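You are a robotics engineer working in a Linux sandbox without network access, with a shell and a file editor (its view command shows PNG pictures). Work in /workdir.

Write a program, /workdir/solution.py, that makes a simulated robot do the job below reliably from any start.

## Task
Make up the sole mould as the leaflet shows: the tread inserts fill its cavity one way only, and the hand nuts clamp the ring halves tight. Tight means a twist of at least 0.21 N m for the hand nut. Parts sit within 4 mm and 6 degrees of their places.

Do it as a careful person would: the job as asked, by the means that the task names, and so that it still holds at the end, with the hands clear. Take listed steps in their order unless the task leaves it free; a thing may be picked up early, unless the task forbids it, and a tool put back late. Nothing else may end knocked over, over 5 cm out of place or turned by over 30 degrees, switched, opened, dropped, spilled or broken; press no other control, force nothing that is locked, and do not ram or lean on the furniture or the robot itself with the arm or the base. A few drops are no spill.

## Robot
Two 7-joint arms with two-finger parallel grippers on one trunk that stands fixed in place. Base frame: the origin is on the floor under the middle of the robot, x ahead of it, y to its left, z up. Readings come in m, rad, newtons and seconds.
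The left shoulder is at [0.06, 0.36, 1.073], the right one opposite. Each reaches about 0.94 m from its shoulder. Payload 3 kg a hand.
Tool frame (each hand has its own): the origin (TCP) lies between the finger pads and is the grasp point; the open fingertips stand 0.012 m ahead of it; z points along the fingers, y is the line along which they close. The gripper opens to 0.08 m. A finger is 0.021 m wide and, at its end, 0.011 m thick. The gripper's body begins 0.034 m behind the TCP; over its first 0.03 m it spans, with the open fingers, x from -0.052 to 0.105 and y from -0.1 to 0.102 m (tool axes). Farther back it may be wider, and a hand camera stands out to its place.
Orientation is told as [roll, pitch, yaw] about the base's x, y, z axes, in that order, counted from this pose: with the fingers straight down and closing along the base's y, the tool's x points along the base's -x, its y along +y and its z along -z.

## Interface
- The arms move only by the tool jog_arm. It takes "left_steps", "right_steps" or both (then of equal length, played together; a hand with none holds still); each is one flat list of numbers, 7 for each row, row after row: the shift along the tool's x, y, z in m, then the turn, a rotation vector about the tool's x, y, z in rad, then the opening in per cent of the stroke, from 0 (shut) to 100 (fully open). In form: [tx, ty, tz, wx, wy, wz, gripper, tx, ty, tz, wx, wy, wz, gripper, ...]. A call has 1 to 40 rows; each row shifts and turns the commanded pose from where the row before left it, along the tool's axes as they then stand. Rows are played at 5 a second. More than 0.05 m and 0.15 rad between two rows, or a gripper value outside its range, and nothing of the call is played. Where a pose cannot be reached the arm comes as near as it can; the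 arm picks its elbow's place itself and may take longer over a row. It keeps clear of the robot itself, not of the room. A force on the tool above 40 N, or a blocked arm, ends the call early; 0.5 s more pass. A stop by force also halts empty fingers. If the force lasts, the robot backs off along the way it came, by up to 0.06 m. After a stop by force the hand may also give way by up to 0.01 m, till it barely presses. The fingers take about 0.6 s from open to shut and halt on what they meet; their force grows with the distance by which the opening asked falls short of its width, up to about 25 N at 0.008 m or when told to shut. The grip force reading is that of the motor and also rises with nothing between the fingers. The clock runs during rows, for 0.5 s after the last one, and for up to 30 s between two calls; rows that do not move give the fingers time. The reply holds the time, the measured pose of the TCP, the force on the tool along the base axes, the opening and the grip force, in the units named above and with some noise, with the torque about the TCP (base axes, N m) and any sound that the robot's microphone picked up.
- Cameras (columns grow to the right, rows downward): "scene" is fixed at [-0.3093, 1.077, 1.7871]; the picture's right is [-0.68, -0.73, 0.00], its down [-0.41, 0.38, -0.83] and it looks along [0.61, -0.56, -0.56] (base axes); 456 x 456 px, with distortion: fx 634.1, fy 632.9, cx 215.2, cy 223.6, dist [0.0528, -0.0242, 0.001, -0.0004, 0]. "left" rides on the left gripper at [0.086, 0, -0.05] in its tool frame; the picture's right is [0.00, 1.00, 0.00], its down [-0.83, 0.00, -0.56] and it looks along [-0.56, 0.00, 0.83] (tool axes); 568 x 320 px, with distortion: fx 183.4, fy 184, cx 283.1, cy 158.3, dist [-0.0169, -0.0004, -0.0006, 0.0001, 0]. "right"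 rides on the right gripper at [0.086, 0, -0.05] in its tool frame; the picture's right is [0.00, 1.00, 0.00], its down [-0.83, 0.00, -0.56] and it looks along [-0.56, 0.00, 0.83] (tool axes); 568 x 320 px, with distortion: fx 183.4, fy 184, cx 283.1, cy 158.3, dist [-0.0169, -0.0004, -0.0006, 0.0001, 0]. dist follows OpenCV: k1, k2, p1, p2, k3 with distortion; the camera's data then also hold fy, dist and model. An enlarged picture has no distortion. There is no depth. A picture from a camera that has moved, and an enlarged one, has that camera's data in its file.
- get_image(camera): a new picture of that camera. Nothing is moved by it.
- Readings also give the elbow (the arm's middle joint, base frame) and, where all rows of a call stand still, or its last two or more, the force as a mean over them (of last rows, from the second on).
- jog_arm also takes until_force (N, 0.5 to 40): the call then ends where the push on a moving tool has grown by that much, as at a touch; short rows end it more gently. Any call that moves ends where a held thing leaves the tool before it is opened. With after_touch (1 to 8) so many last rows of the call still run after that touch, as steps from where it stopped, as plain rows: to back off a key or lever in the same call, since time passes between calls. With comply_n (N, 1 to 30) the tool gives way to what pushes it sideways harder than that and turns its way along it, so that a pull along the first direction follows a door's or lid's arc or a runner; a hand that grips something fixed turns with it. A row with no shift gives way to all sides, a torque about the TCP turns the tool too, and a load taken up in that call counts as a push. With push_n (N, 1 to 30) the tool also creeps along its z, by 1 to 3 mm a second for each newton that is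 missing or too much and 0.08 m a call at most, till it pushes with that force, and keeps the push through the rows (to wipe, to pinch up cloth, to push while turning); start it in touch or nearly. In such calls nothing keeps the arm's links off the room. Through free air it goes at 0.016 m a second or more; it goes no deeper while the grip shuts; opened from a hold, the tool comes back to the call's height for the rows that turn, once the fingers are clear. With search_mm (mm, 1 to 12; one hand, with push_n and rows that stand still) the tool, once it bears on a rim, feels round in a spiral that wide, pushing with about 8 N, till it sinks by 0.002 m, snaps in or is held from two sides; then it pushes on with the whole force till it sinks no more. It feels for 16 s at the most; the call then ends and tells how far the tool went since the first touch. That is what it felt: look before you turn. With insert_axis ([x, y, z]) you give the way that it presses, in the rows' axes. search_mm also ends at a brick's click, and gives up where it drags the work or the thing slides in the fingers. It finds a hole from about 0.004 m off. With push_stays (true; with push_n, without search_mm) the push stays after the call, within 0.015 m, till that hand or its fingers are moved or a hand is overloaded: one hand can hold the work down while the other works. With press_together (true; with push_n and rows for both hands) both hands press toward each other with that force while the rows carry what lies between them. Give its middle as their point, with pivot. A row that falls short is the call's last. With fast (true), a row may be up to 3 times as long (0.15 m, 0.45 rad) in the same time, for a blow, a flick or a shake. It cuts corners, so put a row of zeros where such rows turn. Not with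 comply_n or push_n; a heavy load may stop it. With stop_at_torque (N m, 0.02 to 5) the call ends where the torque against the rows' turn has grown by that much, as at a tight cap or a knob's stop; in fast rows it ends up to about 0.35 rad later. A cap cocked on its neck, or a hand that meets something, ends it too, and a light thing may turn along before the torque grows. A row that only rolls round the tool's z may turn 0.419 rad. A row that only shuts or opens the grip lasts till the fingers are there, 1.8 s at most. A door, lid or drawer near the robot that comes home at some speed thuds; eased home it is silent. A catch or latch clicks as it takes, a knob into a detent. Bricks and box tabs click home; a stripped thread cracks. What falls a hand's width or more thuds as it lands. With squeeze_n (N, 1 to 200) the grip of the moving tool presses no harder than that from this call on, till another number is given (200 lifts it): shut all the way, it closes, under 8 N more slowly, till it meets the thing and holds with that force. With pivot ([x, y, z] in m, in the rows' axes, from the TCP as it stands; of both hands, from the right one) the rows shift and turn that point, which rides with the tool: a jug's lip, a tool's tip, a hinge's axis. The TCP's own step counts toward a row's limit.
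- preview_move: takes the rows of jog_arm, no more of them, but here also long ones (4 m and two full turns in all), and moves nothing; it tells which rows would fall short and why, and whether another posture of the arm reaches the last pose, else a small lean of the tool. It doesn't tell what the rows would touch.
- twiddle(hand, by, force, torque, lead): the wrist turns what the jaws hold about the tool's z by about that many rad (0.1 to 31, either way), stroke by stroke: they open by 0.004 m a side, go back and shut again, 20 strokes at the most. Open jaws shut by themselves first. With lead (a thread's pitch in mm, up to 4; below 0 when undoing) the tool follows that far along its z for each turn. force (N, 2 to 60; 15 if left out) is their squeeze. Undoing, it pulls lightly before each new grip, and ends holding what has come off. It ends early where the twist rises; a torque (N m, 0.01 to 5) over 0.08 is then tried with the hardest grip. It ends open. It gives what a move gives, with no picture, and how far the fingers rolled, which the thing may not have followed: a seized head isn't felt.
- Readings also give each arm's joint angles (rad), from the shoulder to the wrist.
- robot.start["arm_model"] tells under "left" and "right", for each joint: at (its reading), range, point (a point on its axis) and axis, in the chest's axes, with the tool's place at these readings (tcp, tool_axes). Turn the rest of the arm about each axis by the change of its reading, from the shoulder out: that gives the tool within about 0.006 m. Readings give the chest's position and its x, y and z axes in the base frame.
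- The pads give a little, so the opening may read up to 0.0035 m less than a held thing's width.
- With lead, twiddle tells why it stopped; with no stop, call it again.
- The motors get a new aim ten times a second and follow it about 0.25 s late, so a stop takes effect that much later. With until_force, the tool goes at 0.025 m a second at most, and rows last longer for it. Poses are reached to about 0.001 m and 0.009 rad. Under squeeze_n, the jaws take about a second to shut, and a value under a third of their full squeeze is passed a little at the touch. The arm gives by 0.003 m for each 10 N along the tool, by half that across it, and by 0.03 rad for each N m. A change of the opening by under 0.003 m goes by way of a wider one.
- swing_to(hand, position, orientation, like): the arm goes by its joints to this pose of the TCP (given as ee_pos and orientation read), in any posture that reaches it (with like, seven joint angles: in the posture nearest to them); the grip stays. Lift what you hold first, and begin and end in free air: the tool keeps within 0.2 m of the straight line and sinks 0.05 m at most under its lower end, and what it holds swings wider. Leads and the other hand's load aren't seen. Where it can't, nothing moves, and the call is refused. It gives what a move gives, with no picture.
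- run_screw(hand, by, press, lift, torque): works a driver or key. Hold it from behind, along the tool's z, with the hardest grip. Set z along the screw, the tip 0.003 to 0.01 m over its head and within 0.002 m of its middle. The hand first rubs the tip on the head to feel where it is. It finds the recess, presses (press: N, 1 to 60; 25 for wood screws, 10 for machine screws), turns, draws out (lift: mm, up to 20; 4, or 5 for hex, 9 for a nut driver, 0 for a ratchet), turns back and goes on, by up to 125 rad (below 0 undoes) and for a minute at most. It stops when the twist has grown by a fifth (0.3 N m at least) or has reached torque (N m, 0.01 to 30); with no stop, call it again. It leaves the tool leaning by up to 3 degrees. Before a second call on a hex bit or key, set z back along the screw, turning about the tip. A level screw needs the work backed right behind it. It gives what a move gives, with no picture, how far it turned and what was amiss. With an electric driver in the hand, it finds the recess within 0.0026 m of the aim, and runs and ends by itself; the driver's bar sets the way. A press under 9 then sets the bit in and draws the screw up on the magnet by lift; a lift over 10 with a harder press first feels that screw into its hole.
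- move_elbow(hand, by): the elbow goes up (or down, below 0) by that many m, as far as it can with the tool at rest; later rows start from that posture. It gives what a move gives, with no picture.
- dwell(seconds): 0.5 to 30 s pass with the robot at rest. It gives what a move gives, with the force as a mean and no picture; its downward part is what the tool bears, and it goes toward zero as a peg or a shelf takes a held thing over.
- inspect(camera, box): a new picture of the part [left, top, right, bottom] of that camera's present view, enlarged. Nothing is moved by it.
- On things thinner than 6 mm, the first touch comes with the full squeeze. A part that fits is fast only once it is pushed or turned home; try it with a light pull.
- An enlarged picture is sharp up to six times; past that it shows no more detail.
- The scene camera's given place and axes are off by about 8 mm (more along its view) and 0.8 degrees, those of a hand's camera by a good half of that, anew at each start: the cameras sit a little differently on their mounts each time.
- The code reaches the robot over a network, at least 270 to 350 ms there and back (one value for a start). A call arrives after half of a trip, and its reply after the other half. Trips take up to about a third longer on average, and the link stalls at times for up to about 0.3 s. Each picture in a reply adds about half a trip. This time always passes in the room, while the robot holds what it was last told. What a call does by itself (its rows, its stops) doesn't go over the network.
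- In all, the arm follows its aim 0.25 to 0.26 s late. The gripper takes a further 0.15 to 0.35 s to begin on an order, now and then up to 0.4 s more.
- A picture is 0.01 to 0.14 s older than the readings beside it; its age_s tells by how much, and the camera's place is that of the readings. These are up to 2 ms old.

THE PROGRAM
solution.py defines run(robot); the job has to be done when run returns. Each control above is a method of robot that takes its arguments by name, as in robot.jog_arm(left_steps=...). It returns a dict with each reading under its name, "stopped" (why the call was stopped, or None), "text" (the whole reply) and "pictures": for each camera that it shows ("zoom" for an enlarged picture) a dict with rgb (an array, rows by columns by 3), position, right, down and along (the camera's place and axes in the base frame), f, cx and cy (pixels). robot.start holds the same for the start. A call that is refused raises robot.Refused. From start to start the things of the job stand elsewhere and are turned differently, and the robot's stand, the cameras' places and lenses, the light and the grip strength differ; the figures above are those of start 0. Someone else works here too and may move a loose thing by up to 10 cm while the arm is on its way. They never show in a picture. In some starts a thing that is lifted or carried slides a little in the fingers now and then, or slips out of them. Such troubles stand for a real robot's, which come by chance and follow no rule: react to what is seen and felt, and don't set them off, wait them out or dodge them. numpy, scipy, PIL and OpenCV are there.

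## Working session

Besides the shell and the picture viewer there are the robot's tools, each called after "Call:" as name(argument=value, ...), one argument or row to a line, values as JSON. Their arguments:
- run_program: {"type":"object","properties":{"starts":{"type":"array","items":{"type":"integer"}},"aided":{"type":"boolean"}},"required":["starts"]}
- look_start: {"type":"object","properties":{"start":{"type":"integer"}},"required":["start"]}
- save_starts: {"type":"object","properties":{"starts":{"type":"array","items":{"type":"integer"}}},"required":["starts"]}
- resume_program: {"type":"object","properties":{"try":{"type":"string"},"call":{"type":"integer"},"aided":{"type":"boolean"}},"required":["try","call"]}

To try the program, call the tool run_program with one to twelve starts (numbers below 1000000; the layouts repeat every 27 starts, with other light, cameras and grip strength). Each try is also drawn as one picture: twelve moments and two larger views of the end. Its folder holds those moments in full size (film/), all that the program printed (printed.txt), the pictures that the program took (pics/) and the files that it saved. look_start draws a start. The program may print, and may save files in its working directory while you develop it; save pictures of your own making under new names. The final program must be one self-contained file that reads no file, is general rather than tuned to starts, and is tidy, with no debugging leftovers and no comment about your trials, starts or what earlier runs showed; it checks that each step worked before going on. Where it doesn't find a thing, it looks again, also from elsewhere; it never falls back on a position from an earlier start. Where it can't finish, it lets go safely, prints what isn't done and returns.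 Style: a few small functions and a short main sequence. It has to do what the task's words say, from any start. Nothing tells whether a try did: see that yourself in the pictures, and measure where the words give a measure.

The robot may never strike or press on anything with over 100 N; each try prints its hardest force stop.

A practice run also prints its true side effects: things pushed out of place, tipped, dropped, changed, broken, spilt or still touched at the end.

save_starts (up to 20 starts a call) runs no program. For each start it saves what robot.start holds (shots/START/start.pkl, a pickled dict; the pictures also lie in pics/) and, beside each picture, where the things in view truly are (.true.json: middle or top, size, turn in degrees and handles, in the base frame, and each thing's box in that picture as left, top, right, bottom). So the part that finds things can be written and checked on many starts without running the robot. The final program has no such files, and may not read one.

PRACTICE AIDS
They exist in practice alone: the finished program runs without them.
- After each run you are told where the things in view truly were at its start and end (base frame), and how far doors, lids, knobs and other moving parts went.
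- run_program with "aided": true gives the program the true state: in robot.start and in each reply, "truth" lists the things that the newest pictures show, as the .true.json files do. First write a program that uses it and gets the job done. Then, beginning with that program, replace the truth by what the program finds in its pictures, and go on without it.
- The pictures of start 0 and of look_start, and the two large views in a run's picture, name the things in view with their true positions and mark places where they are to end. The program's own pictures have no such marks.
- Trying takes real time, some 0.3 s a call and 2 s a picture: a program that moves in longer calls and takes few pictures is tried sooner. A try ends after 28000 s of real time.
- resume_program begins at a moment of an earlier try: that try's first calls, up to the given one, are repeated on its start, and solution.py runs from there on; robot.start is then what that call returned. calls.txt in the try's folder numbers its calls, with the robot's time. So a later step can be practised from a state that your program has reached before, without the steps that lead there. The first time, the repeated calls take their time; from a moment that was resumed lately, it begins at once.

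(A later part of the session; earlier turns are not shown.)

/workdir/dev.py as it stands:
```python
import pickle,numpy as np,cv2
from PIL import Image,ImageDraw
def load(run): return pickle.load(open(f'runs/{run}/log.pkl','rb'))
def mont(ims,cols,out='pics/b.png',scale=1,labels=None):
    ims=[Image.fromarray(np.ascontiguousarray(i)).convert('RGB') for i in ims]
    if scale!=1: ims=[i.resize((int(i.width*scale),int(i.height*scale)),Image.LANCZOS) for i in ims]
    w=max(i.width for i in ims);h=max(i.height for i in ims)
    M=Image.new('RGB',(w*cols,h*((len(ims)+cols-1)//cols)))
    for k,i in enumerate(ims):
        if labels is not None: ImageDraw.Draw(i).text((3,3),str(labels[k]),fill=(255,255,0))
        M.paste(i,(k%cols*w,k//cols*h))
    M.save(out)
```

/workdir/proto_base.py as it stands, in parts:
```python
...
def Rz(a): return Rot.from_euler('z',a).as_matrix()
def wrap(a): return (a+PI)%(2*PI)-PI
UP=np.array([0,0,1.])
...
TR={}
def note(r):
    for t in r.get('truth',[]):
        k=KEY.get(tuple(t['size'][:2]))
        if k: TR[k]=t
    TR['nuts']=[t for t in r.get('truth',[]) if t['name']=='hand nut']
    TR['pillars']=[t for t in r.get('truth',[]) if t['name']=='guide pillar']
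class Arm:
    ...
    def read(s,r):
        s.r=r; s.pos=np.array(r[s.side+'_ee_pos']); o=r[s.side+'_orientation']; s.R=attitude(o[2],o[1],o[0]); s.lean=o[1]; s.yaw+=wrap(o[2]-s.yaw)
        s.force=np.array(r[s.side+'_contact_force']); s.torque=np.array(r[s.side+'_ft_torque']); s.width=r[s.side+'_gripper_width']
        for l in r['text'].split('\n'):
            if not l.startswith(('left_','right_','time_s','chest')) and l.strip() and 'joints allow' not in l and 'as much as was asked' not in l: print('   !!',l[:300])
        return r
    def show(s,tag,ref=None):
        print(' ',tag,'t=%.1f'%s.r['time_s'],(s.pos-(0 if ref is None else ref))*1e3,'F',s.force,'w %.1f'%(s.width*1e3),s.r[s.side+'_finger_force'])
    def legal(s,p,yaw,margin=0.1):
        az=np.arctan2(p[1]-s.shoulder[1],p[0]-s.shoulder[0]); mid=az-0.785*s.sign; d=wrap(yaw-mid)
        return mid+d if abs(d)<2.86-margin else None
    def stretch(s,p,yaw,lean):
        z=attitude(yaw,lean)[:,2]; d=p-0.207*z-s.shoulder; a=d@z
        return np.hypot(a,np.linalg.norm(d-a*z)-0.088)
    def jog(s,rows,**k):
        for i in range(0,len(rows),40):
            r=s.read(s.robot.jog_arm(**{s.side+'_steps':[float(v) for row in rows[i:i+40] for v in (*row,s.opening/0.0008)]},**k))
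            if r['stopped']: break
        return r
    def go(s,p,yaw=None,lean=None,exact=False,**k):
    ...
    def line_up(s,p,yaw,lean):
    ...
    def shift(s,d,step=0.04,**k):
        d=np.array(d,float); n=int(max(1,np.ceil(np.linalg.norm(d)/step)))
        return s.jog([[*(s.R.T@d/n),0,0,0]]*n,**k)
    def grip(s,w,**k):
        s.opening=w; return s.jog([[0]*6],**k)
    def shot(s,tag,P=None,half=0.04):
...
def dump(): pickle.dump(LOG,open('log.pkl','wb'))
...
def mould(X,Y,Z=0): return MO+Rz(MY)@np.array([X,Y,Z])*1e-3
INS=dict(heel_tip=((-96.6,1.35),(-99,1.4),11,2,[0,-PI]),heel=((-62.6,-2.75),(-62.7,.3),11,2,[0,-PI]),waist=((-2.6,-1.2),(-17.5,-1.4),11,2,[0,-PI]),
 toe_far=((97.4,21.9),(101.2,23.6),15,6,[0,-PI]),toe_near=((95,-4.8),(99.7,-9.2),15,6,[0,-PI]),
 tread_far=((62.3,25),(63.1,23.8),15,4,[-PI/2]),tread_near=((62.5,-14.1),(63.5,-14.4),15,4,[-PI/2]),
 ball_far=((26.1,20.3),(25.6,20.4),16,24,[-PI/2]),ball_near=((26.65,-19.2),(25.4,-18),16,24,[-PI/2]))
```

Call:
run_program(
  starts=[1],
  aided=true,
)

```text
start 1: the program ran to its end; ended at 242 s after 195 calls; force stops 0; side effects: none; picture: runs/013_start1/film.png
truly, at the start (base frame, m): heel tip insert middle [0.722, 0.331, 0.75], turned 72.0 degrees; heel insert middle [0.843, 0.251, 0.75], turned -58.0 degrees; waist insert middle [0.634, 0.417, 0.75], turned -77.0 degrees; size plug middle [0.645, -0.32, 0.767], turned -83.0 degrees; ball insert middle [0.931, 0.32, 0.75], turned 28.0 degrees; ball insert middle [0.648, 0.25, 0.75], turned -35.0 degrees; tread insert middle [0.739, 0.42, 0.75], turned -116.0 degrees; tread insert middle [0.833, 0.336, 0.75], turned 157.0 degrees; toe insert middle [0.61, 0.324, 0.75], turned -126.0 degrees; toe insert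 middle [0.755, 0.238, 0.75], turned -88.0 degrees; guide pillar middle [0.698, -0.249, 0.763], turned -90.0 degrees; guide pillar middle [0.698, -0.293, 0.763], turned -90.0 degrees; guide pillar middle [0.698, -0.337, 0.763], turned -90.0 degrees; guide pillar middle [0.698, -0.381, 0.763], turned -90.0 degrees; ring half middle [0.892, 0.049, 0.755], turned -76.0 degrees; ring half middle [0.912, -0.276, 0.755], turned -80.0 degrees
truly, at the end (base frame, m): heel tip insert middle [0.719, 0.304, 0.75], turned -90.0 degrees; heel insert middle [0.843, 0.251, 0.75], turned -58.0 degrees; waist insert middle [0.634, 0.417, 0.75], turned -77.0 degrees; size plug middle [0.645, -0.32, 0.767], turned -83.0 degrees; ball insert middle [0.931, 0.32, 0.75], turned 28.0 degrees; ball insert middle [0.648, 0.25, 0.75], turned -35.0 degrees; tread insert middle [0.739, 0.42, 0.75], turned -116.0 degrees; tread insert middle [0.833, 0.336, 0.75], turned 157.0 degrees; toe insert middle [0.61, 0.324, 0.75], turned -126.0 degrees; toe insert middle [0.755, 0.238, 0.75], turned -88.0 degrees; guide pillar middle [0.698, -0.249, 0.763], turned -90.0 degrees; guide pillar middle [0.698, -0.293, 0.763], turned -90.0 degrees; guide pillar middle [0.698, -0.337, 0.763], turned -90.0 degrees; guide pillar middle [0.698, -0.381, 0.763], turned -90.0 degrees; ring half middle [0.892, 0.049, 0.755], turned -76.0 degrees; ring half middle [0.912, -0.276, 0.755], turned -80.0 degrees
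.6 3.  8.5] F [ 0.6 -0.6 -0.2] w 10.9 22.4
  push t=70.4 [ 0.9  1.2 -2.1] F [-5.7 -1.1 14.2] w 10.9 21.1
      [0.001, 0.004, 3.14] [0.691, 0.1, 0.77] -91.0 0
push 4 [0.4 0.4 0.6]
  down t=83.3 [2.  3.8 8.5] F [-0.1  0.8 -1.1] w 10.9 21.7
  push t=86.1 [1.6 3.6 8.2] F [-2.8  2.3 12.5] w 11.0 22.4
      [-0.007, 0.006, 3.139] [0.691, 0.103, 0.78] -91.0 1
comply 1 [-1.1  0.4 -0.7]
  down t=104.7 [-0.7 -0.2 -1.5] F [3.2 0.1 0.7] w 10.9 21.9
      [0.008, 0.003, -3.144] [0.69, 0.1, 0.77] -90.0 0
comply 2 [-0.5 -0.1  1.1]
  down t=122.1 [-0.9  0.9  6.4] F [ 0.  -1.4  0.4] w 10.9 22.3
  comply t=124.9 [ 1.5  0.9 -1. ] F [-0.6 -0.4 13.2] w 10.9 21.6
      [-0.001, 0.002, -3.13] [0.691, 0.1, 0.77] -90.0 0
comply 3 [ 0.5 -0.1 -0.2]
  down t=141.9 [0.6 1.4 7.4] F [-0.5 -0.4 -1. ] w 10.9 21.7
  comply t=144.7 [-0.2  0.  -1.1] F [ 0.2 -0.3 11.9] w 10.9 22.6
      [0.002, 0.002, 3.136] [0.691, 0.1, 0.77] -91.0 0
comply 4 [0.2 0.2 1.7]
  down t=157.8 [ 0.5  4.3 10.1] F [ 0.6  0.7 -0.2] w 10.9 22.2
  comply t=160.6 [0.9 4.2 8.3] F [-1.7 -0.6 14. ] w 10.9 22.0
      [-0.027, 0.005, -3.138] [0.691, 0.103, 0.78] -90.0 2
search 1 [-0.3 -0.4 -0.2]
  down t=174.9 [-0.   0.4 -1.6] F [ 0.4 -3.   0.5] w 10.9 22.1
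      [0.003, 0.002, -3.139] [0.69, 0.1, 0.77] -90.0 0
search 2 [-0.9 -0.7 -0.3]
  down t=192.2 [-1.1  2.5  7.6] F [ 0.7 -0.7  0.8] w 10.9 21.8
   !! the left tool went since the first touch: [0.0, -0.0005, -0.0084]
   !! stopped in row 10 (left hand): it sank and bears again, or is held from two sides; the commanded pose is now the measured one
  search t=195.0 [ 0.3  0.  -1. ] F [ 0.  -1.8  0.4] w 10.9 22.0
      [0.001, 0.0, -3.136] [0.691, 0.1, 0.77] -90.0 0
search 3 [-0.3  0.2 -1. ]
  down t=207.7 [0.4 3.5 8.7] F [ 0.5 -0.4 -0.4] w 10.9 22.2
   !! the left tool went since the first touch: [-0.0004, -0.0025, -0.0099]
   !! stopped in row 10 (left hand): it sank and bears again, or is held from two sides; the commanded pose is now the measured one
  search t=211.8 [ 1.3  0.  -0.7] F [ 0.5 -1.5  2.2] w 10.9 22.4
      [0.0, 0.001, -3.137] [0.69, 0.1, 0.77] -90.0 0
search 4 [-0.8  0.3  0.7]
  down t=228.5 [1.8 3.7 8.4] F [-0.1 -0.2 -0.2] w 10.9 22.5
   !! the left tool went since the first touch: [-0.0009, -0.0028, -0.0099]
   !! stopped in row 10 (left hand): it sank and bears again, or is held from two sides; the commanded pose is now the measured one
  search t=233.8 [-0.8  0.8 -1.9] F [0.6 0.3 1.1] w 10.9 22.3
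      [0.004, -0.004, -3.139] [0.69, 0.1, 0.77] -90.0 0
```

```bash
cd /workdir; cat > p4.py <<'E'
def knob(name):
    t=TR[name]; k,c=INS[name][:2]; yaw=np.radians(t['yaw'])
    return np.array([*t['centre'][:2],0.748])+Rz(yaw)@np.r_[np.subtract(k,c),0]*1e-3,yaw
def tr(name): t=TR[name]; return t['centre'],t['yaw'],t['tilt']
def pick(A,name,k,yaw,lean,w):
    tip=0.012*np.cos(lean)+0.008*np.sin(lean)
    p=k+[0,0,tip]; A.opening=0.034
    A.go(p+UP*0.055,yaw,lean); A.go(p+UP*0.055,yaw,lean); A.shot(name+' hover',k,0.04)
    if np.linalg.norm(knob(name)[0]-k)>0.003: print('  moved'); return None
    A.line_up(p+UP*0.006,yaw,lean)
    A.shift(-UP*0.01,0.001,until_force=2); z=A.pos[2]
    A.shift(UP*0.001); A.grip(0); A.show('grip',p); A.shot(name+' grip',k,0.03); z=(z+0.001+A.pos[2])/2
    if A.width<0.005: A.grip(0.034); A.shift(UP*0.05); return None
    A.shift(UP*0.05); A.shot(name+' lift',A.pos-UP*0.012,0.03); print('   lift',tr(name),A.width)
    return z-0.740
def sink(A,tgt,down,name,lean=0,push=14):
    A.shift(-UP*down,0.001,until_force=5); A.show('down',tgt)
    axis={} if not lean else dict(insert_axis=[float(v) for v in A.R.T@-UP])
    for kw in (dict(push_n=push,comply_n=1),dict(push_n=push,search_mm=3)):
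        if A.pos[2]-tgt[2]<0.0025: return True
        A.shot(name+' stuck',A.pos-UP*0.012,0.035)
        try: A.jog([[0]*6]*12,**kw,**axis)
        except A.robot.Refused as e: print(e)
        A.show(str(kw),tgt)
    return A.pos[2]-tgt[2]<0.0025
SNUG=dict(heel_tip=(-1,0),heel=(-1,0),waist=(-1,0),toe_far=(0.5,1),toe_near=(1,-0.5),tread_far=(0.7,1),tread_near=(1,-0.5),ball_far=(0,1),ball_near=(0,0))
def inserts(L):
    for name,(K,C,w,n,yaws) in INS.items():
        print(name)
        for attempt in range(6):
            L.go([L.pos[0],L.pos[1],max(L.pos[2],0.86)]); L.opening=0.08; L.go([0.74,0.31,0.93],-PI,0.5); L.shot(name+' over')
            k,yaw=knob(name)
            if TR[name]['tilt']>5 or abs(TR[name]['centre'][2]-0.75)>0.003: print('  LOST',tr(name)); break
            opts=[(y,L.legal(k,y+yaw-MY)) for y in yaws]; opts=[o for o in opts if o[1] is not None and L.stretch(k+UP*0.012,o[1],0)<0.714]
            if opts:
                yp,y=opts[0]; h=pick(L,name,k,y,0,w)
                if h is None: continue
                tgt=mould(*K,-8)+UP*h
                L.go(tgt+UP*0.045,yp,0); L.line_up(tgt+UP*0.012,yp,0); L.shot(name+' above'); L.shot(name+' above',L.pos-UP*0.012,0.03); print('   above',tr(name),L.width)
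                if L.width<0.005: print('  DROPPED'); continue
                if not sink(L,tgt,0.017,name):
                    print('  FAILED',tr(name)); L.shift(UP*0.045); L.go([0.72,0.30,0.82]); L.go([0.72,0.30,0.745+h]); L.shift(-UP*0.012,0.001,until_force=3); L.grip(0.03); L.shift(UP*0.06); continue
                d=Rz(MY)@np.r_[SNUG[name],0]
                if d.any():
                    L.shift(UP*0.0007); L.shift(d/np.linalg.norm(d)*0.004,0.001,until_force=2.5); L.show('snug',tgt)
                L.grip(w*1e-3+0.005); L.shift(UP*0.06); L.shot(name+' after',tgt,0.04); print('   END',tr(name),mould(*C)*1e3); break
            az=np.arctan2(k[1]-0.36,k[0]-0.06)
            y=min([az-PI+wrap(yaw-MY+2*PI*i/n-az+PI) for i in range(n)],key=lambda y:abs(y-az+PI-0.1))
            y=np.clip(y,az-PI-0.3,az-PI+0.4)
            lean=next((l for l in np.arange(0,0.7,0.1) if L.stretch(k+UP*0.012,y,l)<0.712),0.7)
            print(' stage',y,lean); h=pick(L,name,k,y,lean,w)
            if h is None: continue
            y2=L.legal([0.72,0.3],y+np.clip(wrap(MY-yaw),-1,1)) or y
            L.go([0.72,0.30,0.82],y2,lean); L.go([0.72,0.30,0.745+h]); L.shift(-UP*0.012,0.001,until_force=3); L.grip(0.03); L.shift(UP*0.06)
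    L.opening=0.08; L.go(L.pos+UP*0.05); L.go([0.69,0,0.92],-PI,0.5); L.shot('filled'); L.shot('filled',mould(0,0),0.08)
    for n in INS: print(n,tr(n),mould(*INS[n][1])*1e3)
    L.go([0.55,0.45,1.0],-PI/2,0)
def peg(R,name,top,yaw,lean,d,seat,yp):
    p=top-UP*0.005; R.opening=d+0.016; R.go(p+UP*0.06,yaw,lean); R.go(p+UP*0.06,yaw,lean); R.shot(name+' hover',top,0.04)
    R.line_up(p+UP*0.016,yaw,lean); R.shift(-UP*0.016,0.004,until_force=4); R.grip(0); R.show('grip',p); R.shot(name+' grip',top,0.03)
    R.shift(UP*0.02,0.005); R.shift(UP*0.05); R.shot(name+' lift',R.pos-UP*0.012,0.03); R.show('lift',p)
    return R
def pegs(R):
    R.go([0.67,-0.3,0.93],PI,0.5); R.shot('tray'); R.shot('tray',[0.67,-0.315,0.76],0.06); pil=TR['pillars']; print('plug',tr('plug'))
    top=np.array(TR['plug']['centre'])+UP*0.011; y=PI/2+np.radians(TR['plug']['yaw']+90)
    peg(R,'plug',top,y,0,0.014,0,0)
    w=TR['waist']; hole=np.r_[w['centre'][:2],0.760]+Rz(np.radians(w['yaw']))@[-0.0107,0.0001,0]
    tgt=hole+UP*0.017; R.go(tgt+UP*0.06,PI/2,0); R.line_up(tgt+UP*0.012,PI/2,0); R.shot('plug above'); R.shot('plug above',R.pos-UP*0.012,0.03); print(tr('plug'),R.width)
    print(sink(R,tgt,0.017,'plug')); R.grip(0.022); R.shift(UP*0.06); R.shot('plug after',tgt,0.04); print('END',tr('plug'))
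    for t,(X,Y) in zip(sorted(pil,key=lambda t:-t['centre'][1]),((-125,60),(-125,-60),(125,60),(125,-60))):
        print('pillar',X,Y); lean=0.35 if (X,Y)==(-125,60) else 0; y=PI; yp=PI+0.6 if lean else PI
        R.go(R.pos+UP*0.02); peg(R,'pillar',np.array(t['centre'])+UP*0.019,y,lean,0.01,0,0)
        tgt=mould(X,Y,-12)+UP*0.033; R.go(tgt+UP*0.07,yp,lean); R.line_up(tgt+UP*0.016,yp,lean); R.shot('pillar above'); R.shot('pillar above',R.pos-UP*0.02,0.03); print([(t['centre'],t['tilt']) for t in TR['pillars']],R.width)
        print(sink(R,tgt,0.028,'pillar',lean)); R.grip(0.02); R.shift(UP*0.06); R.shot('pillar after',tgt,0.04); print('END',[(t['centre'],t['tilt']) for t in TR['pillars']])
    R.go(R.pos+UP*0.05); R.go([0.6,-0.35,0.95],PI,0.5)
def ring(A,name,Y,C):
    print(name); s=A.sign
    for attempt in range(3):
        A.opening=0.08; A.go([0.8,0.1 if s>0 else -0.25,0.93],-s*PI,0.55); A.shot(name+' over'); t=TR[name]; yaw=np.radians(t['yaw']); print(tr(name))
        k=np.r_[t['centre'][:2],0.762]+Rz(yaw)@[0.015,(Y-C)*1e-3,0]; y=A.legal(k,PI+yaw-MY,0)
        lean=next((l for l in np.arange(0.3,0.75,0.1) if A.stretch(k+UP*0.004,y,l)<0.714),0.7); print(' yaw',y,'lean',lean,A.stretch(k,y,lean))
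        p=k+UP*0.003; A.go(p+UP*0.07,y,lean); A.go(p+UP*0.07,y,lean); A.shot(name+' hover')
        if TR[name]['centre']==t['centre']: break
    A.opening=0.066; A.line_up(p+UP*0.02,y,lean); A.shift(-UP*0.02,0.004,until_force=4); A.grip(0); A.show('grip',p); A.shot(name+' grip')
    A.shift(UP*0.075,0.02); A.show('lift',p); A.shot(name+' lift'); print(tr(name),A.torque)
    tgt=mould(15,Y,0)+UP*(p[2]-0.740); yp=-s*PI; A.go(tgt+UP*0.055,yp,lean); A.line_up(tgt+UP*0.033,yp,lean); A.show('above',tgt); A.shot(name+' above'); print(tr(name),A.r[A.side+'_orientation'])
    print(sink(A,tgt,0.038,name,lean)); A.shot(name+' in'); A.grip(0.062); A.shift(UP*0.07); A.shot(name+' after'); print('END',tr(name)); A.go([0.6,0.4*s,0.95])
def nuts(R):
    for Y in (56,-56):
        R.opening=0.08; R.go([R.pos[0],R.pos[1],0.9]); R.go([0.67,-0.3,0.93],PI,0.5); R.shot('tray'); n=[t for t in TR['nuts'] if t['centre'][1]<-0.2]; print(n)
        top=np.array(n[0]['centre'])+UP*0.010; p=top+UP*0.001; y=PI/2
        R.opening=0.046; R.go(p+UP*0.06,y,0); R.go(p+UP*0.06,y,0); R.shot('nut hover',top,0.04); R.line_up(p+UP*0.016,y,0); R.shift(-UP*0.016,0.004,until_force=4); R.grip(0); R.show('grip',p); R.shot('nut grip',top,0.03)
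        R.shift(UP*0.08); R.shot('nut lift',R.pos-UP*0.012,0.03)
        tgt=mould(-45,Y,28)+UP*0.021; R.go(tgt+UP*0.03,y,0); R.line_up(tgt+UP*0.004,y,0); R.shot('nut above',R.pos-UP*0.015,0.03)
        R.shift(-UP*0.015,0.001,until_force=3); R.show('down',tgt); R.jog([[0]*6]*8,push_n=6,comply_n=1); R.show('push',tgt); R.shot('nut on',R.pos-UP*0.015,0.03); print(TR['nuts'])
        for i in range(5):
            r=R.read(R.robot.twiddle(hand='right',by=31,lead=1.25,torque=0.3)); R.show('twiddle',tgt); print(r['right_orientation'],R.torque,r['stopped']); R.shot('nut tw',R.pos-UP*0.015,0.03); print(TR['nuts'])
            if r['stopped']: break
        R.opening=R.width; R.shift(UP*0.08); R.yaw=R.legal(R.pos,R.yaw,0) or R.yaw
def run(robot):
    L,R=Arm(robot,'left'),Arm(robot,'right'); note(robot.start)
    try:
        R.go([0.5,-0.4,1.05]); inserts(L); pegs(R); ring(R,'red',61,37.5); ring(L,'blue',-61,-32); nuts(R)
    finally: dump()
E
cat proto_base.py p4.py > solution.py
```

```text
(no output)
```

Call:
run_program(
  starts=[1],
  aided=true,
)

```text
start 1: the program crashed; ended at 942 s after 697 calls; force stops 0; side effects: none; picture: runs/014_start1/film.png
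truly, at the start (base frame, m): heel tip insert middle [0.722, 0.331, 0.75], turned 72.0 degrees; heel insert middle [0.843, 0.251, 0.75], turned -58.0 degrees; waist insert middle [0.634, 0.417, 0.75], turned -77.0 degrees; size plug middle [0.645, -0.32, 0.767], turned -83.0 degrees; ball insert middle [0.931, 0.32, 0.75], turned 28.0 degrees; ball insert middle [0.648, 0.25, 0.75], turned -35.0 degrees; tread insert middle [0.739, 0.42, 0.75], turned -116.0 degrees; tread insert middle [0.833, 0.336, 0.75], turned 157.0 degrees; toe insert middle [0.61, 0.324, 0.75], turned -126.0 degrees; toe insert middle [0.755, 0.238, 0.75], turned -88.0 degrees; guide pillar middle [0.698, -0.249, 0.763], turned -90.0 degrees; guide pillar middle [0.698, -0.293, 0.763], turned -90.0 degrees; guide pillar middle [0.698, -0.337, 0.763], turned -90.0 degrees; guide pillar middle [0.698, -0.381, 0.763], turned -90.0 degrees; ring half middle [0.892, 0.049, 0.755], turned -76.0 degrees; ring half middle [0.912, -0.276, 0.755], turned -80.0 degrees
truly, at the end (base frame, m): heel tip insert middle [0.69, 0.1, 0.77], turned -90.0 degrees; heel insert middle [0.689, 0.064, 0.77], turned -90.0 degrees; waist insert middle [0.689, 0.016, 0.77], turned -90.0 degrees; size plug middle [0.688, 0.027, 0.771], turned -90.0 degrees; ball insert middle [0.671, -0.028, 0.77], turned -89.0 degrees; ball insert middle [0.711, -0.028, 0.77], turned -90.0 degrees; tread insert middle [0.675, -0.064, 0.77], turned -89.0 degrees; tread insert middle [0.714, -0.064, 0.77], turned -90.0 degrees; toe insert middle [0.681, -0.1, 0.77], turned -89.0 degrees; toe insert middle [0.714, -0.102, 0.77], turned -90.0 degrees; guide pillar middle [0.751, 0.125, 0.773], turned -56.0 degrees; guide pillar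 middle [0.63, 0.125, 0.773], turned -80.0 degrees; guide pillar middle [0.75, -0.125, 0.773], turned -78.0 degrees; guide pillar middle [0.629, -0.125, 0.773], turned -78.0 degrees; ring half middle [0.656, 0.0, 0.785], turned -90.0 degrees; ring half middle [0.729, 0.001, 0.785], turned -90.0 degrees
 -0.125, 0.773], 0), ([0.63, -0.125, 0.791], 0)] 0.0092
  down t=794.6 [ 0.1  0.  -1.6] F [ 0.1  0.1 -0.2] w 9.2 22.0
True
END [([0.75, 0.125, 0.773], 0), ([0.63, 0.125, 0.773], 0), ([0.75, -0.125, 0.773], 0), ([0.63, -0.125, 0.773], 0)]
red
([0.912, -0.276, 0.755], -80.0, 0)
 yaw 3.316125578789226 lean 0.7000000000000002 0.7118329090845532
  grip t=815.9 [ 0.4 -0.2  4.3] F [-0.8 -0.6  0.3] w 51.7 21.7
  lift t=818.1 [ 0.2 -1.2 77.1] F [-0.2  0.1 -4.2] w 51.6 21.7
([0.912, -0.277, 0.829], -80.0, 0) [-0.1 -0.1  0. ]
  above t=830.8 [-0.2  0.8 31.8] F [-0.5  0.  -5.6] w 51.6 21.7
([0.727, 0.0, 0.813], -90.0, 0) [-0.004, 0.701, 3.139]
  down t=838.4 [ 2.  -0.3  5.5] F [-0.5  0.4 -3.4] w 51.6 22.1
  {'push_n': 14, 'comply_n': 1} t=842.1 [ 2.2 -0.3  5.4] F [-0.6 -0.6  9.9] w 51.6 22.6
   !! the right tool went since the first touch: [0.0004, 0.0013, 0.0001]
  {'push_n': 14, 'search_mm': 3} t=859.5 [2.4 0.4 5.2] F [-7.8 -4.3  4.7] w 51.6 22.4
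False
END ([0.729, 0.001, 0.785], -90.0, 0)
blue
([0.892, 0.049, 0.755], -76.0, 0)
 yaw -2.8972465583105866 lean 0.7 0.7177524284745045
   !! the left forearm leant on something, up to 9 N
   !! the left forearm leant on something, up to 6 N
  grip t=892.8 [-0.4  0.6  2.5] F [-0.1 -0.1  1.1] w 51.8 21.7
  lift t=895.0 [-0.8  1.3 75.5] F [-0.2 -0.1 -4.7] w 51.8 22.3
([0.891, 0.05, 0.828], -76.0, 0) [-0.1  0.1  0. ]
  above t=902.8 [-0.3  0.1 32.9] F [ 0.6 -0.8 -5.8] w 51.8 21.6
([0.658, 0.002, 0.813], -89.0, 0) [0.0, 0.702, -3.141]
  down t=910.3 [0.2 0.6 4.9] F [ 0.   0.4 -3.8] w 51.8 22.0
  {'push_n': 14, 'comply_n': 1} t=913.9 [0.3 0.6 4.8] F [ 0.  -0.6  9.6] w 51.8 21.6
   !! the left tool went since the first touch: [-0.0034, -0.0006, 0.0013]
  {'push_n': 14, 'search_mm': 3} t=931.3 [-3.3  0.1  6.4] F [2.9 3.  3.1] w 52.5 22.1
False
END ([0.656, 0.0, 0.785], -90.0, 0)
[]
Traceback (most recent call last):
  File "solution.py", line 187, in run
    R.go([0.5,-0.4,1.05]); inserts(L); pegs(R); ring(R,'red',61,37.5); ring(L,'blue',-61,-32); nuts(R)
                                                                                               ~~~~^^^
  File "solution.py", line 175, in nuts
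    top=np.array(n[0]['centre'])+UP*0.010; p=top+UP*0.001; y=PI/2
                 ~^^^
IndexError: list index out of range
```

```bash
cd /workdir; cut -c1-170 runs/014_start1/printed.txt | head -150; python -c "
from dev import *
L=load('014_start1'); print([(i,l['tag']) for i,l in enumerate(L)][60:])
idx=[i for i,l in enumerate(L) if l['tag'].split()[0] in('red','blue','filled')]
mont([L[i]['pic']['rgb'] for i in idx],3,labels=[L[i]['tag'] for i in idx])
"
```

```text
heel_tip
  moved
  grip t=37.0 [0.7 0.5 3.7] F [-0.2  1.   0.4] w 10.9 21.6
   lift ([0.665, 0.31, 0.8], 79.0, 0) 0.0108
   above ([0.691, 0.1, 0.783], -91.0, 0) 0.0108
  down t=55.2 [0.1 0.7 0.2] F [ 0.3 -0.4 -0.4] w 10.8 22.3
  snug t=57.6 [ 0.3  0.7 -0.2] F [ 0.3 -0.3  0.1] w 10.8 21.7
   END ([0.691, 0.1, 0.77], -91.0, 0) [691.4  99.  768. ]
heel
  grip t=94.1 [0.1 0.2 2.3] F [ 1.  -0.3  0. ] w 11.3 21.6
   lift ([0.843, 0.25, 0.8], -59.0, 0) 0.0113
   above ([0.689, 0.062, 0.782], -91.0, 0) 0.0113
  down t=116.8 [-0.2 -0.7 -0.3] F [ 0.9 -0.2 -2.6] w 11.3 22.1
  snug t=119.5 [-1.4  2.2  1.3] F [ 0.4  0.3 -2.9] w 11.3 22.3
   END ([0.689, 0.064, 0.77], -90.0, 0) [690.3  62.7 768. ]
waist
  grip t=154.9 [ 1.2 -0.1  2. ] F [ 0.2 -0.2 -0.2] w 11.1 21.7
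   lift ([0.633, 0.419, 0.8], -78.0, 0) 0.0111
   above ([0.688, 0.018, 0.782], -91.0, 0) 0.0111
  down t=176.2 [1.5 0.7 8.8] F [ 2.3 -0.7  0.6] w 11.1 21.6
  {'push_n': 14, 'comply_n': 1} t=179.8 [ 4.  -0.1  0.3] F [-2.3  0.2 15.3] w 11.1 22.3
  snug t=181.9 [3.8 0.  0.3] F [-0.6  0.9  0.2] w 11.1 21.8
   END ([0.69, 0.018, 0.77], -90.0, 0) [688.6  17.5 768. ]
toe_far
  grip t=215.5 [-0.8 -1.4  2.2] F [ 0.6 -0.3  0.2] w 15.3 22.1
   lift ([0.755, 0.238, 0.8], -88.0, 0) 0.0153
   above ([0.715, -0.102, 0.781], -90.0, 1) 0.0153
  down t=232.5 [-0.1 -0.6  8.1] F [-0.7 -0.5 -0.3] w 15.3 22.1
  {'push_n': 14, 'comply_n': 1} t=236.1 [-1.5  0.8 -1.1] F [-0.7  0.9 13.2] w 15.3 21.9
  snug t=238.7 [-1.1  0.7 -1. ] F [-0.7  0.2  1.1] w 15.3 21.9
   END ([0.714, -0.1, 0.77], -90.0, 0) [ 713.6 -101.2  768. ]
toe_near
  grip t=272.9 [ 0.9 -1.2  3.6] F [-0.5  0.6  0.4] w 14.8 21.8
   lift ([0.612, 0.323, 0.802], -126.0, 0) 0.0148
   above ([0.68, -0.099, 0.784], -90.0, 0) 0.0148
  down t=288.3 [-0.2 -0.6 -0.6] F [1.  0.8 0.6] w 14.8 21.3
  snug t=290.7 [1.3 0.5 1.4] F [-0.1  0.4  0.2] w 14.8 21.7
   END ([0.68, -0.099, 0.77], -90.0, 0) [680.8 -99.7 768. ]
tread_far
  grip t=314.7 [-0.1 -0.1  2.6] F [ 0.4  0.6 -0.8] w 14.5 21.8
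   lift ([0.832, 0.334, 0.8], 157.0, 0) 0.0145
   above ([0.713, -0.063, 0.782], -90.0, 1) 0.0145
  down t=338.8 [-1.   0.8  0.5] F [0.7 0.4 0.4] w 14.4 22.4
  snug t=341.3 [ 0.9 -0.   1. ] F [-0.7  0.  -0.3] w 14.4 22.0
   END ([0.714, -0.064, 0.77], -89.0, 0) [713.8 -63.1 768. ]
tread_near
  grip t=367.6 [-0.5 -0.7  2.2] F [-0.5 -0.1 -0.1] w 15.0 22.0
   lift ([0.737, 0.42, 0.802], -116.0, 0) 0.015
   above ([0.675, -0.063, 0.781], -90.0, 0) 0.015
  down t=387.1 [0.9 1.1 1.3] F [0.7 0.2 0.2] w 15.0 21.8
  snug t=389.6 [ 1.2 -0.3  0.7] F [-0.5  1.4 -0.5] w 15.0 21.3
   END ([0.675, -0.064, 0.77], -90.0, 0) [675.6 -63.5 768. ]
ball_far
  grip t=422.6 [1.3 0.3 2.3] F [-0.7  0.4 -0.3] w 16.0 22.1
   lift ([0.649, 0.249, 0.8], -35.0, 0) 0.016
   above ([0.711, -0.025, 0.782], -89.0, 0) 0.016
  down t=441.1 [-0.2 -0.6 -0.4] F [-0.6  0.   0.2] w 16.0 22.1
  snug t=443.6 [ 0.4 -0.6  2.1] F [-1.1  0.6 -0.6] w 16.0 22.3
   END ([0.712, -0.026, 0.77], -89.0, 0) [710.4 -25.6 768. ]
ball_near
 stage -3.17649923862968 0.6000000000000001
  grip t=468.1 [0.7 0.3 4.7] F [-0.2 -0.4  0.7] w 15.8 22.1
   lift ([0.931, 0.32, 0.8], 28.0, 0) 0.0158
  grip t=507.2 [-0.9  0.1  3. ] F [-0.1  1.1  0.5] w 15.8 21.5
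   lift ([0.719, 0.299, 0.801], 28.0, 0) 0.0158
   above ([0.672, -0.026, 0.784], -90.0, 0) 0.0158
  down t=527.3 [ 0.3 -0.5 -0.8] F [-0.7  0.   1.1] w 15.8 22.3
   END ([0.672, -0.025, 0.77], -90.0, 0) [672.  -25.4 768. ]
heel_tip ([0.691, 0.1, 0.77], -90.0, 0) [691.4  99.  768. ]
heel ([0.689, 0.064, 0.77], -90.0, 0) [690.3  62.7 768. ]
waist ([0.69, 0.018, 0.77], -91.0, 0) [688.6  17.5 768. ]
toe_far ([0.713, -0.102, 0.77], -90.0, 0) [ 713.6 -101.2  768. ]
toe_near ([0.681, -0.1, 0.77], -90.0, 0) [680.8 -99.7 768. ]
tread_far ([0.714, -0.064, 0.77], -90.0, 0) [713.8 -63.1 768. ]
tread_near ([0.675, -0.064, 0.77], -90.0, 0) [675.6 -63.5 768. ]
ball_far ([0.712, -0.026, 0.77], -89.0, 0) [710.4 -25.6 768. ]
ball_near ([0.672, -0.025, 0.77], -90.0, 0) [672.  -25.4 768. ]
plug ([0.645, -0.32, 0.767], -83.0, 0)
  grip t=567.3 [0.7 1.1 0.8] F [-0.4  0.5  0.2] w 13.0 22.0
  lift t=570.7 [ 0.5  2.5 70.3] F [-0.7 -0.5  0.6] w 13.0 22.0
([0.69, 0.028, 0.783], -90.0, 0) 0.013
  down t=582.8 [0.2 0.1 4.8] F [-1.  -0.1 -0.2] w 13.0 22.4
  {'push_n': 14, 'comply_n': 1} t=586.5 [0.3 0.1 4.7] F [-0.9 -1.1 14.6] w 13.0 22.0
   !! the right tool went since the first touch: [-0.0028, -0.0019, 0.0001]
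  {'push_n': 14, 'search_mm': 3} t=603.9 [-2.5 -1.4  4.4] F [ 3.7 -1.2  6.8] w 13.0 21.8
False
END ([0.688, 0.027, 0.771], -90.0, 0)
pillar -125 60
  grip t=629.2 [ 0.3 -0.6  0.2] F [ 0.3 -0.2 -0.2] w 8.6 22.2
  lift t=632.5 [ 1.2 -0.4 69.4] F [-0.2  0.6 -0.5] w 8.6 22.4
[([0.75, 0.125, 0.793], 0), ([0.698, -0.293, 0.763], 0), ([0.698, -0.337, 0.763], 0), ([0.698, -0.381, 0.763], 0)] 0.0086
  down t=655.2 [ 0.8 -0.1 -3. ] F [-0.5 -1.2 -0.2] w 8.6 21.8
True
END [([0.75, 0.125, 0.773], 0), ([0.698, -0.293, 0.763], 0), ([0.698, -0.337, 0.763], 0), ([0.698, -0.381, 0.763], 0)]
pillar -125 -60
  grip t=681.8 [-1.4  0.   1.7] F [ 0.2 -0.2  0.2] w 9.1 22.1
  lift t=685.2 [-1.8  1.7 69.6] F [ 0.3 -0.5  0.3] w 9.1 22.2
[([0.75, 0.125, 0.773], 0), ([0.63, 0.124, 0.79], 0), ([0.698, -0.337, 0.763], 0), ([0.698, -0.381, 0.763], 0)] 0.0091
  down t=703.8 [-2.2  0.4 -0.4] F [-0.2  0.2  1.4] w 9.1 22.4
True
END [([0.75, 0.125, 0.773], 0), ([0.63, 0.125, 0.773], 0), ([0.698, -0.337, 0.763], 0), ([0.698, -0.381, 0.763], 0)]
pillar 125 60
  grip t=728.5 [1.3 0.8 0.3] F [-0.3 -0.4  0.1] w 8.8 21.8
  lift t=731.7 [ 1.5 -0.4 70.2] F [ 0.1  0.2 -0.9] w 8.8 21.9
[([0.75, 0.125, 0.773], 0), ([0.63, 0.125, 0.773], 0), ([0.75, -0.125, 0.792], 0), ([0.698, -0.381, 0.763], 0)] 0.0088
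  down t=753.5 [ 0.1 -0.2 -1.2] F [ 0.1 -1.2 -0.1] w 8.8 22.5
True
END [([0.75, 0.125, 0.773], 0), ([0.63, 0.125, 0.773], 0), ([0.75, -0.125, 0.773], 0), ([0.698, -0.381, 0.763], 0)]
pillar 125 -60
  grip t=777.4 [ 0.8 -1.7  0. ] F [ 0.  -1.   0.6] w 9.2 22.0
  lift t=780.7 [ 1.3 -0.2 69.8] F [ 0.3 -1.2 -0.5] w 9.2 22.6
[([0.75, 0.125, 0.773], 0), ([0.63, 0.125, 0.773], 0), ([0.75, -0.125, 0.773], 0), ([0.63, -0.125, 0.791], 0)] 0.0092
  down t=794.6 [ 0.1  0.  -1.6] F [ 0.1  0.1 -0.2] w 9.2 22.0
True
END [([0.75, 0.125, 0.773], 0), ([0.63, 0.125, 0.773], 0), ([0.75, -0.125, 0.773], 0), ([0.63, -0.125, 0.773], 0)]
red
([0.912, -0.276, 0.755], -80.0, 0)
 yaw 3.316125578789226 lean 0.7000000000000002 0.7118329090845532
  grip t=815.9 [ 0.4 -0.2  4.3] F [-0.8 -0.6  0.3] w 51.7 21.7
  lift t=818.1 [ 0.2 -1.2 77.1] F [-0.2  0.1 -4.2] w 51.6 21.7
([0.912, -0.277, 0.829], -80.0, 0) [-0.1 -0.1  0. ]
  above t=830.8 [-0.2  0.8 31.8] F [-0.5  0.  -5.6] w 51.6 21.7
([0.727, 0.0, 0.813], -90.0, 0) [-0.004, 0.701, 3.139]
  down t=838.4 [ 2.  -0.3  5.5] F [-0.5  0.4 -3.4] w 51.6 22.1
  {'push_n': 14, 'comply_n': 1} t=842.1 [ 2.2 -0.3  5.4] F [-0.6 -0.6  9.9] w 51.6 22.6
   !! the right tool went since the first touch: [0.0004, 0.0013, 0.0001]
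  {'push_n': 14, 'search_mm': 3} t=859.5 [2.4 0.4 5.2] F [-7.8 -4.3  4.7] w 51.6 22.4
False
END ([0.729, 0.001, 0.785], -90.0, 0)
blue
([0.892, 0.049, 0.755], -76.0, 0)
 yaw -2.8972465583105866 lean 0.7 0.7177524284745045
   !! the left forearm leant on something, up to 9 N
   !! the left forearm leant on something, up to 6 N
  grip t=892.8 [-0.4  0.6  2.5] F [-0.1 -0.1  1.1] w 51.8 21.7
  lift t=895.0 [-0.8  1.3 75.5] F [-0.2 -0.1 -4.7] w 51.8 22.3
([0.891, 0.05, 0.828], -76.0, 0) [-0.1  0.1  0. ]
  above t=902.8 [-0.3  0.1 32.9] F [ 0.6 -0.8 -5.8] w 51.8 21.6
([0.658, 0.002, 0.813], -89.0, 0) [0.0, 0.702, -3.141]
  down t=910.3 [0.2 0.6 4.9] F [ 0.   0.4 -3.8] w 51.8 22.0
  {'push_n': 14, 'comply_n': 1} t=913.9 [0.3 0.6 4.8] F [ 0.  -0.6  9.6] w 51.8 21.6
   !! the left tool went since the first touch: [-0.0034, -0.0006, 0.0013]
  {'push_n': 14, 'search_mm': 3} t=931.3 [-3.3  0.1  6.4] F [2.9 3.  3.1] w 52.5 22.1
False
END ([0.656, 0.0, 0.785], -90.0, 0)
[]
Traceback (most recent call last):
[(60, 'ball_near over'), (61, 'ball_near hover'), (62, 'ball_near grip'), (63, 'ball_near lift'), (64, 'ball_near over'), (65, 'ball_near hover'), (66, 'ball_near grip'), (67, 'ball_near lift'), (68, 'ball_near above'), (69, 'ball_near above'), (70, 'ball_near after'), (71, 'filled'), (72, 'filled'), (73, 'tray'), (74, 'tray'), (75, 'plug hover'), (76, 'plug grip'), (77, 'plug lift'), (78, 'plug above'), (79, 'plug above'), (80, 'plug stuck'), (81, 'plug stuck'), (82, 'plug after'), (83, 'pillar hover'), (84, 'pillar grip'), (85, 'pillar lift'), (86, 'pillar above'), (87, 'pillar above'), (88, 'pillar after'), (89, 'pillar hover'), (90, 'pillar grip'), (91, 'pillar lift'), (92, 'pillar above'), (93, 'pillar above'), (94, 'pillar after'), (95, 'pillar hover'), (96, 'pillar grip'), (97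, 'pillar lift'), (98, 'pillar above'), (99, 'pillar above'), (100, 'pillar after'), (101, 'pillar hover'), (102, 'pillar grip'), (103, 'pillar lift'), (104, 'pillar above'), (105, 'pillar above'), (106, 'pillar after'), (107, 'red over'), (108, 'red hover'), (109, 'red grip'), (110, 'red lift'), (111, 'red above'), (112, 'red stuck'), (113, 'red stuck'), (114, 'red in'), (115, 'red after'), (116, 'blue over'), (117, 'blue hover'), (118, 'blue grip'), (119, 'blue lift'), (120, 'blue above'), (121, 'blue stuck'), (122, 'blue stuck'), (123, 'blue in'), (124, 'blue after'), (125, 'tray')]
```

View /workdir/pics/b.png

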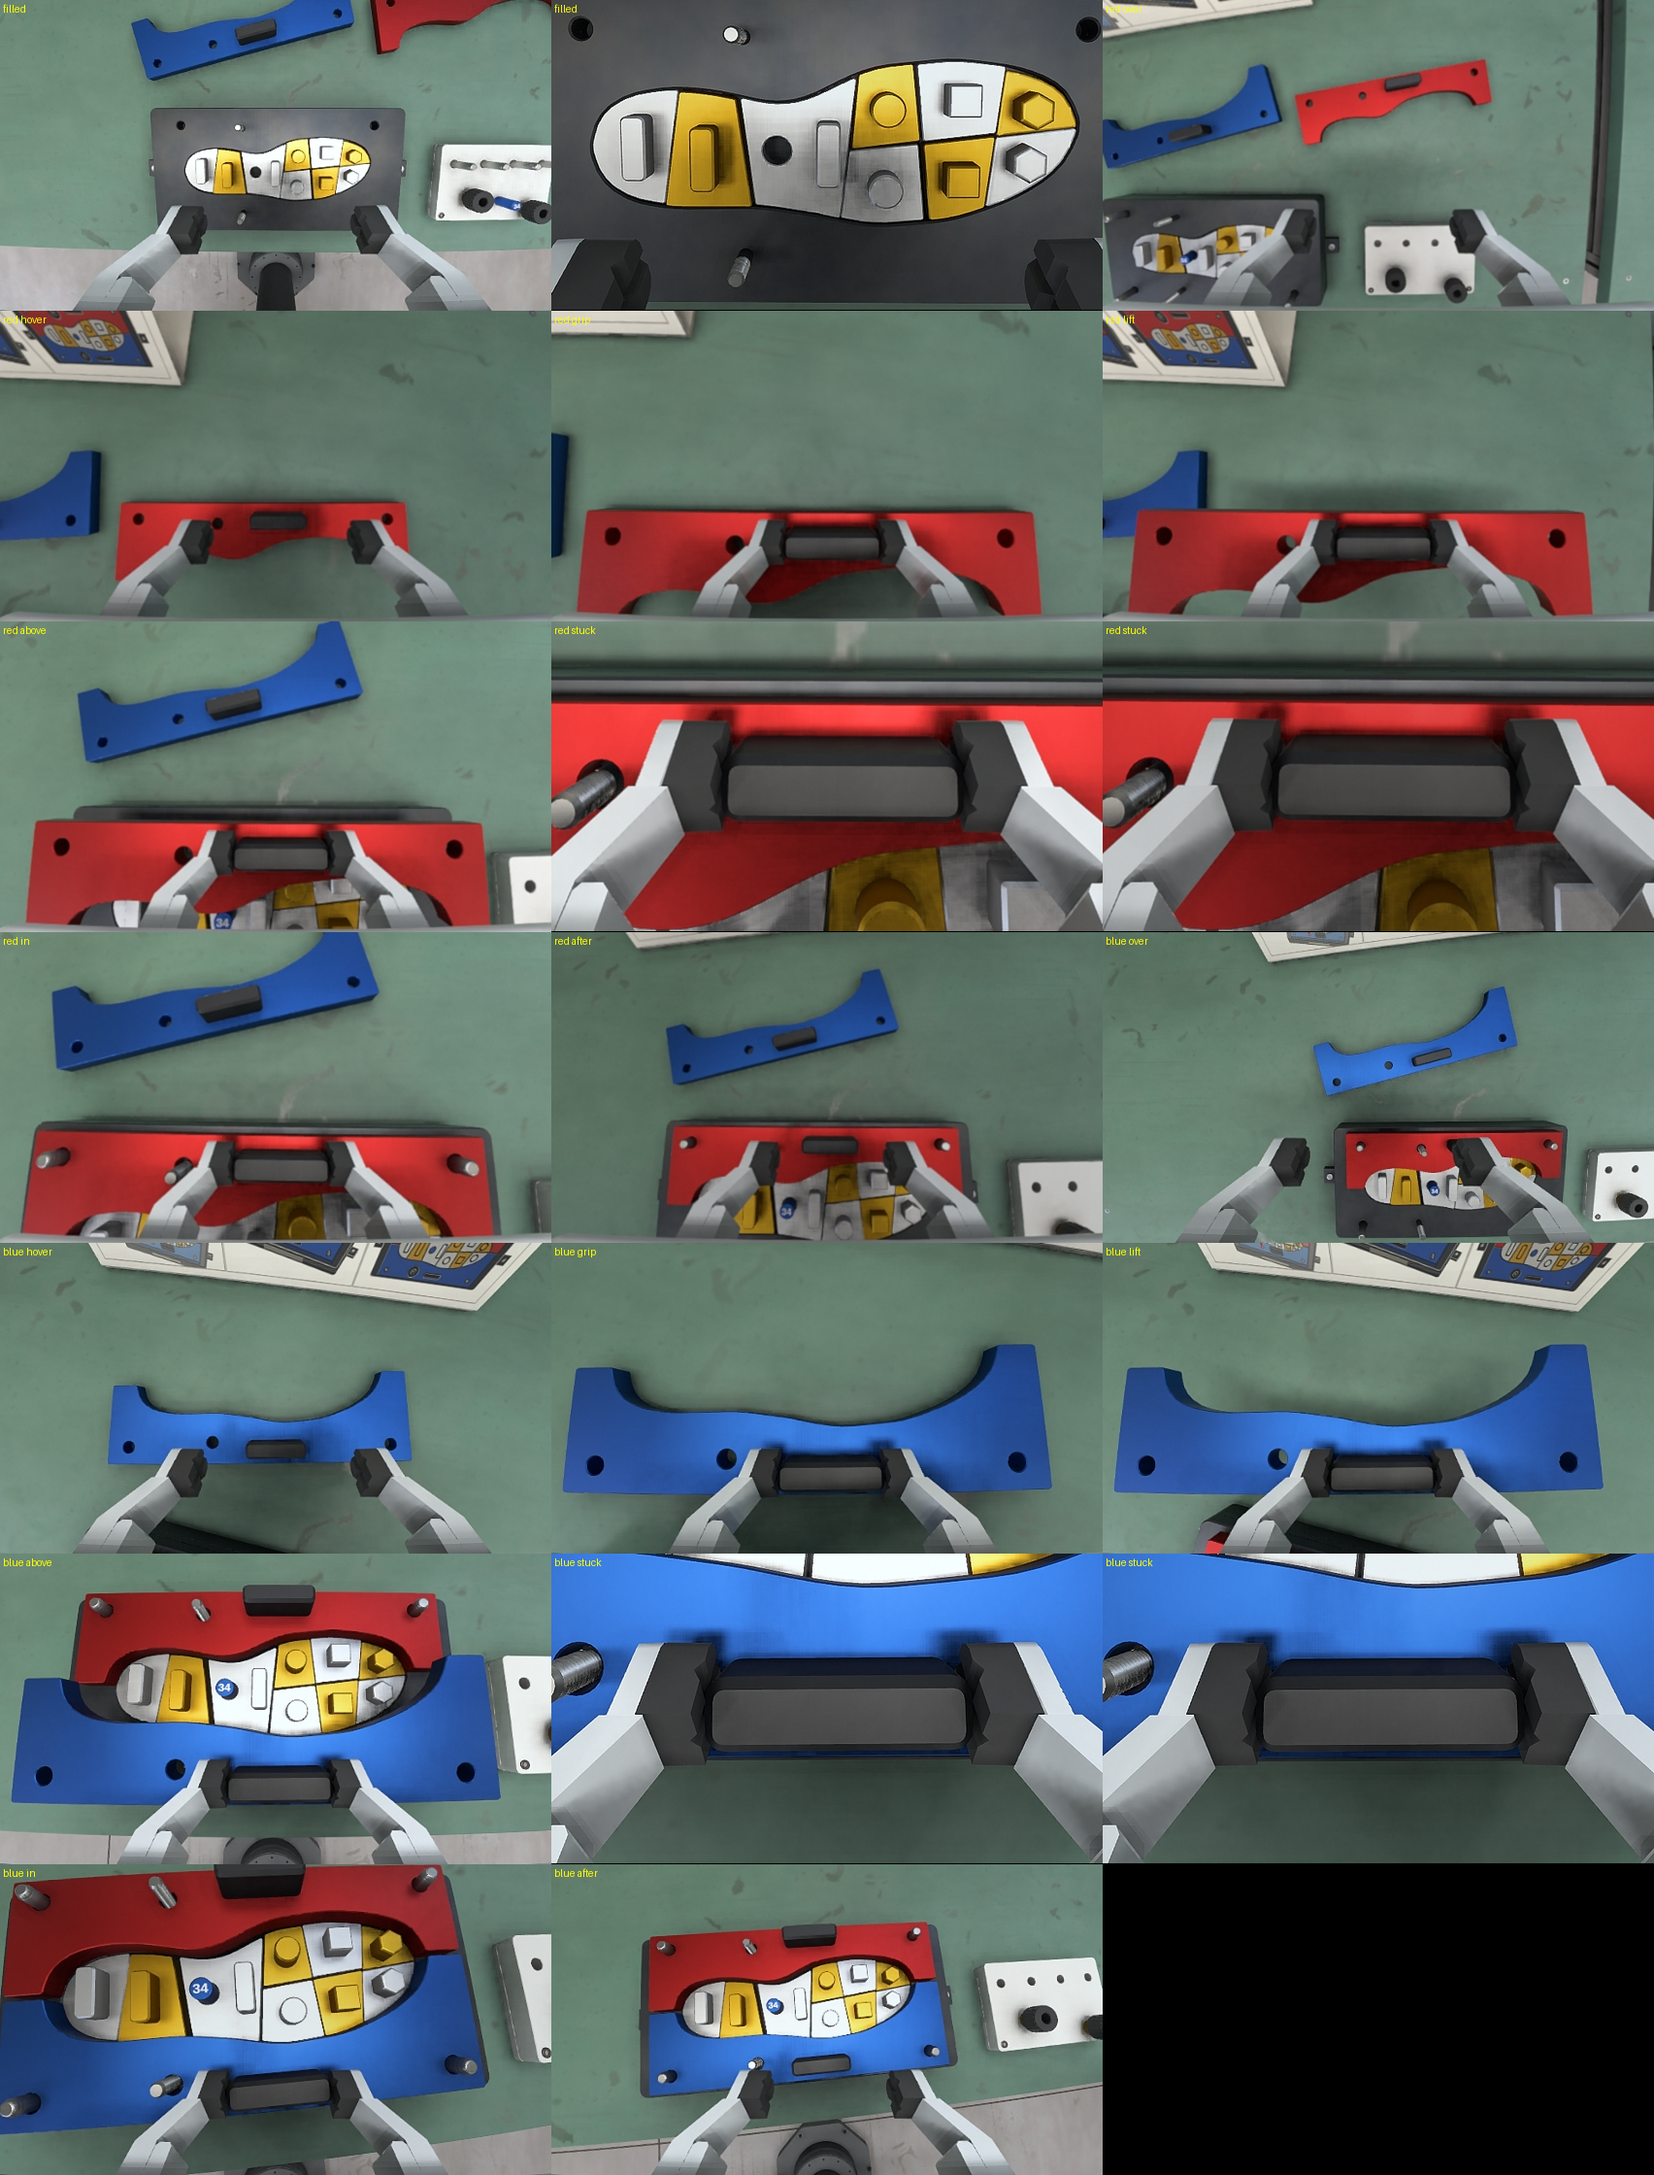

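```bash
cd /workdir; python -c "
from dev import *
L=load('008_start1')
idx=[38,39,41,42]
mont([L[i]['pic']['rgb'] for i in idx],2,labels=idx,scale=1.3)
"; ls runs/014_start1/film; grep -n "" runs/014_start1/calls.txt | sed -n '645,672p' | cut -c1-120
```

```text
00_0s.png
01_45s.png
02_81s.png
03_118s.png
04_170s.png
05_240s.png
06_301s.png
07_420s.png
08_579s.png
09_715s.png
10_839s.png
11_942s.png
645:645 838.4 s jog_arm
646:646 838.7 s inspect
647:647 842.1 s jog_arm
648:648 842.4 s inspect
649:649 859.5 s jog_arm
650:650 859.8 s get_image
651:651 863.1 s jog_arm
652:652 864.3 s jog_arm
653:653 864.6 s get_image
654:654 867.8 s jog_arm
655:655 871.2 s jog_arm
656:656 871.5 s get_image
657:657 873.4 s jog_arm
658:658 874.5 s jog_arm
659:659 874.8 s get_image
660:660 876.7 s jog_arm
661:661 877.8 s jog_arm
662:662 878.8 s jog_arm
663:663 879.8 s jog_arm
664:664 880.7 s jog_arm
665:665 881.7 s jog_arm
666:666 882.7 s jog_arm
667:667 883.7 s jog_arm
668:668 884.7 s jog_arm
669:669 885.9 s jog_arm
670:670 886.9 s jog_arm
671:671 887.9 s jog_arm
672:672 888.9 s jog_arm
```

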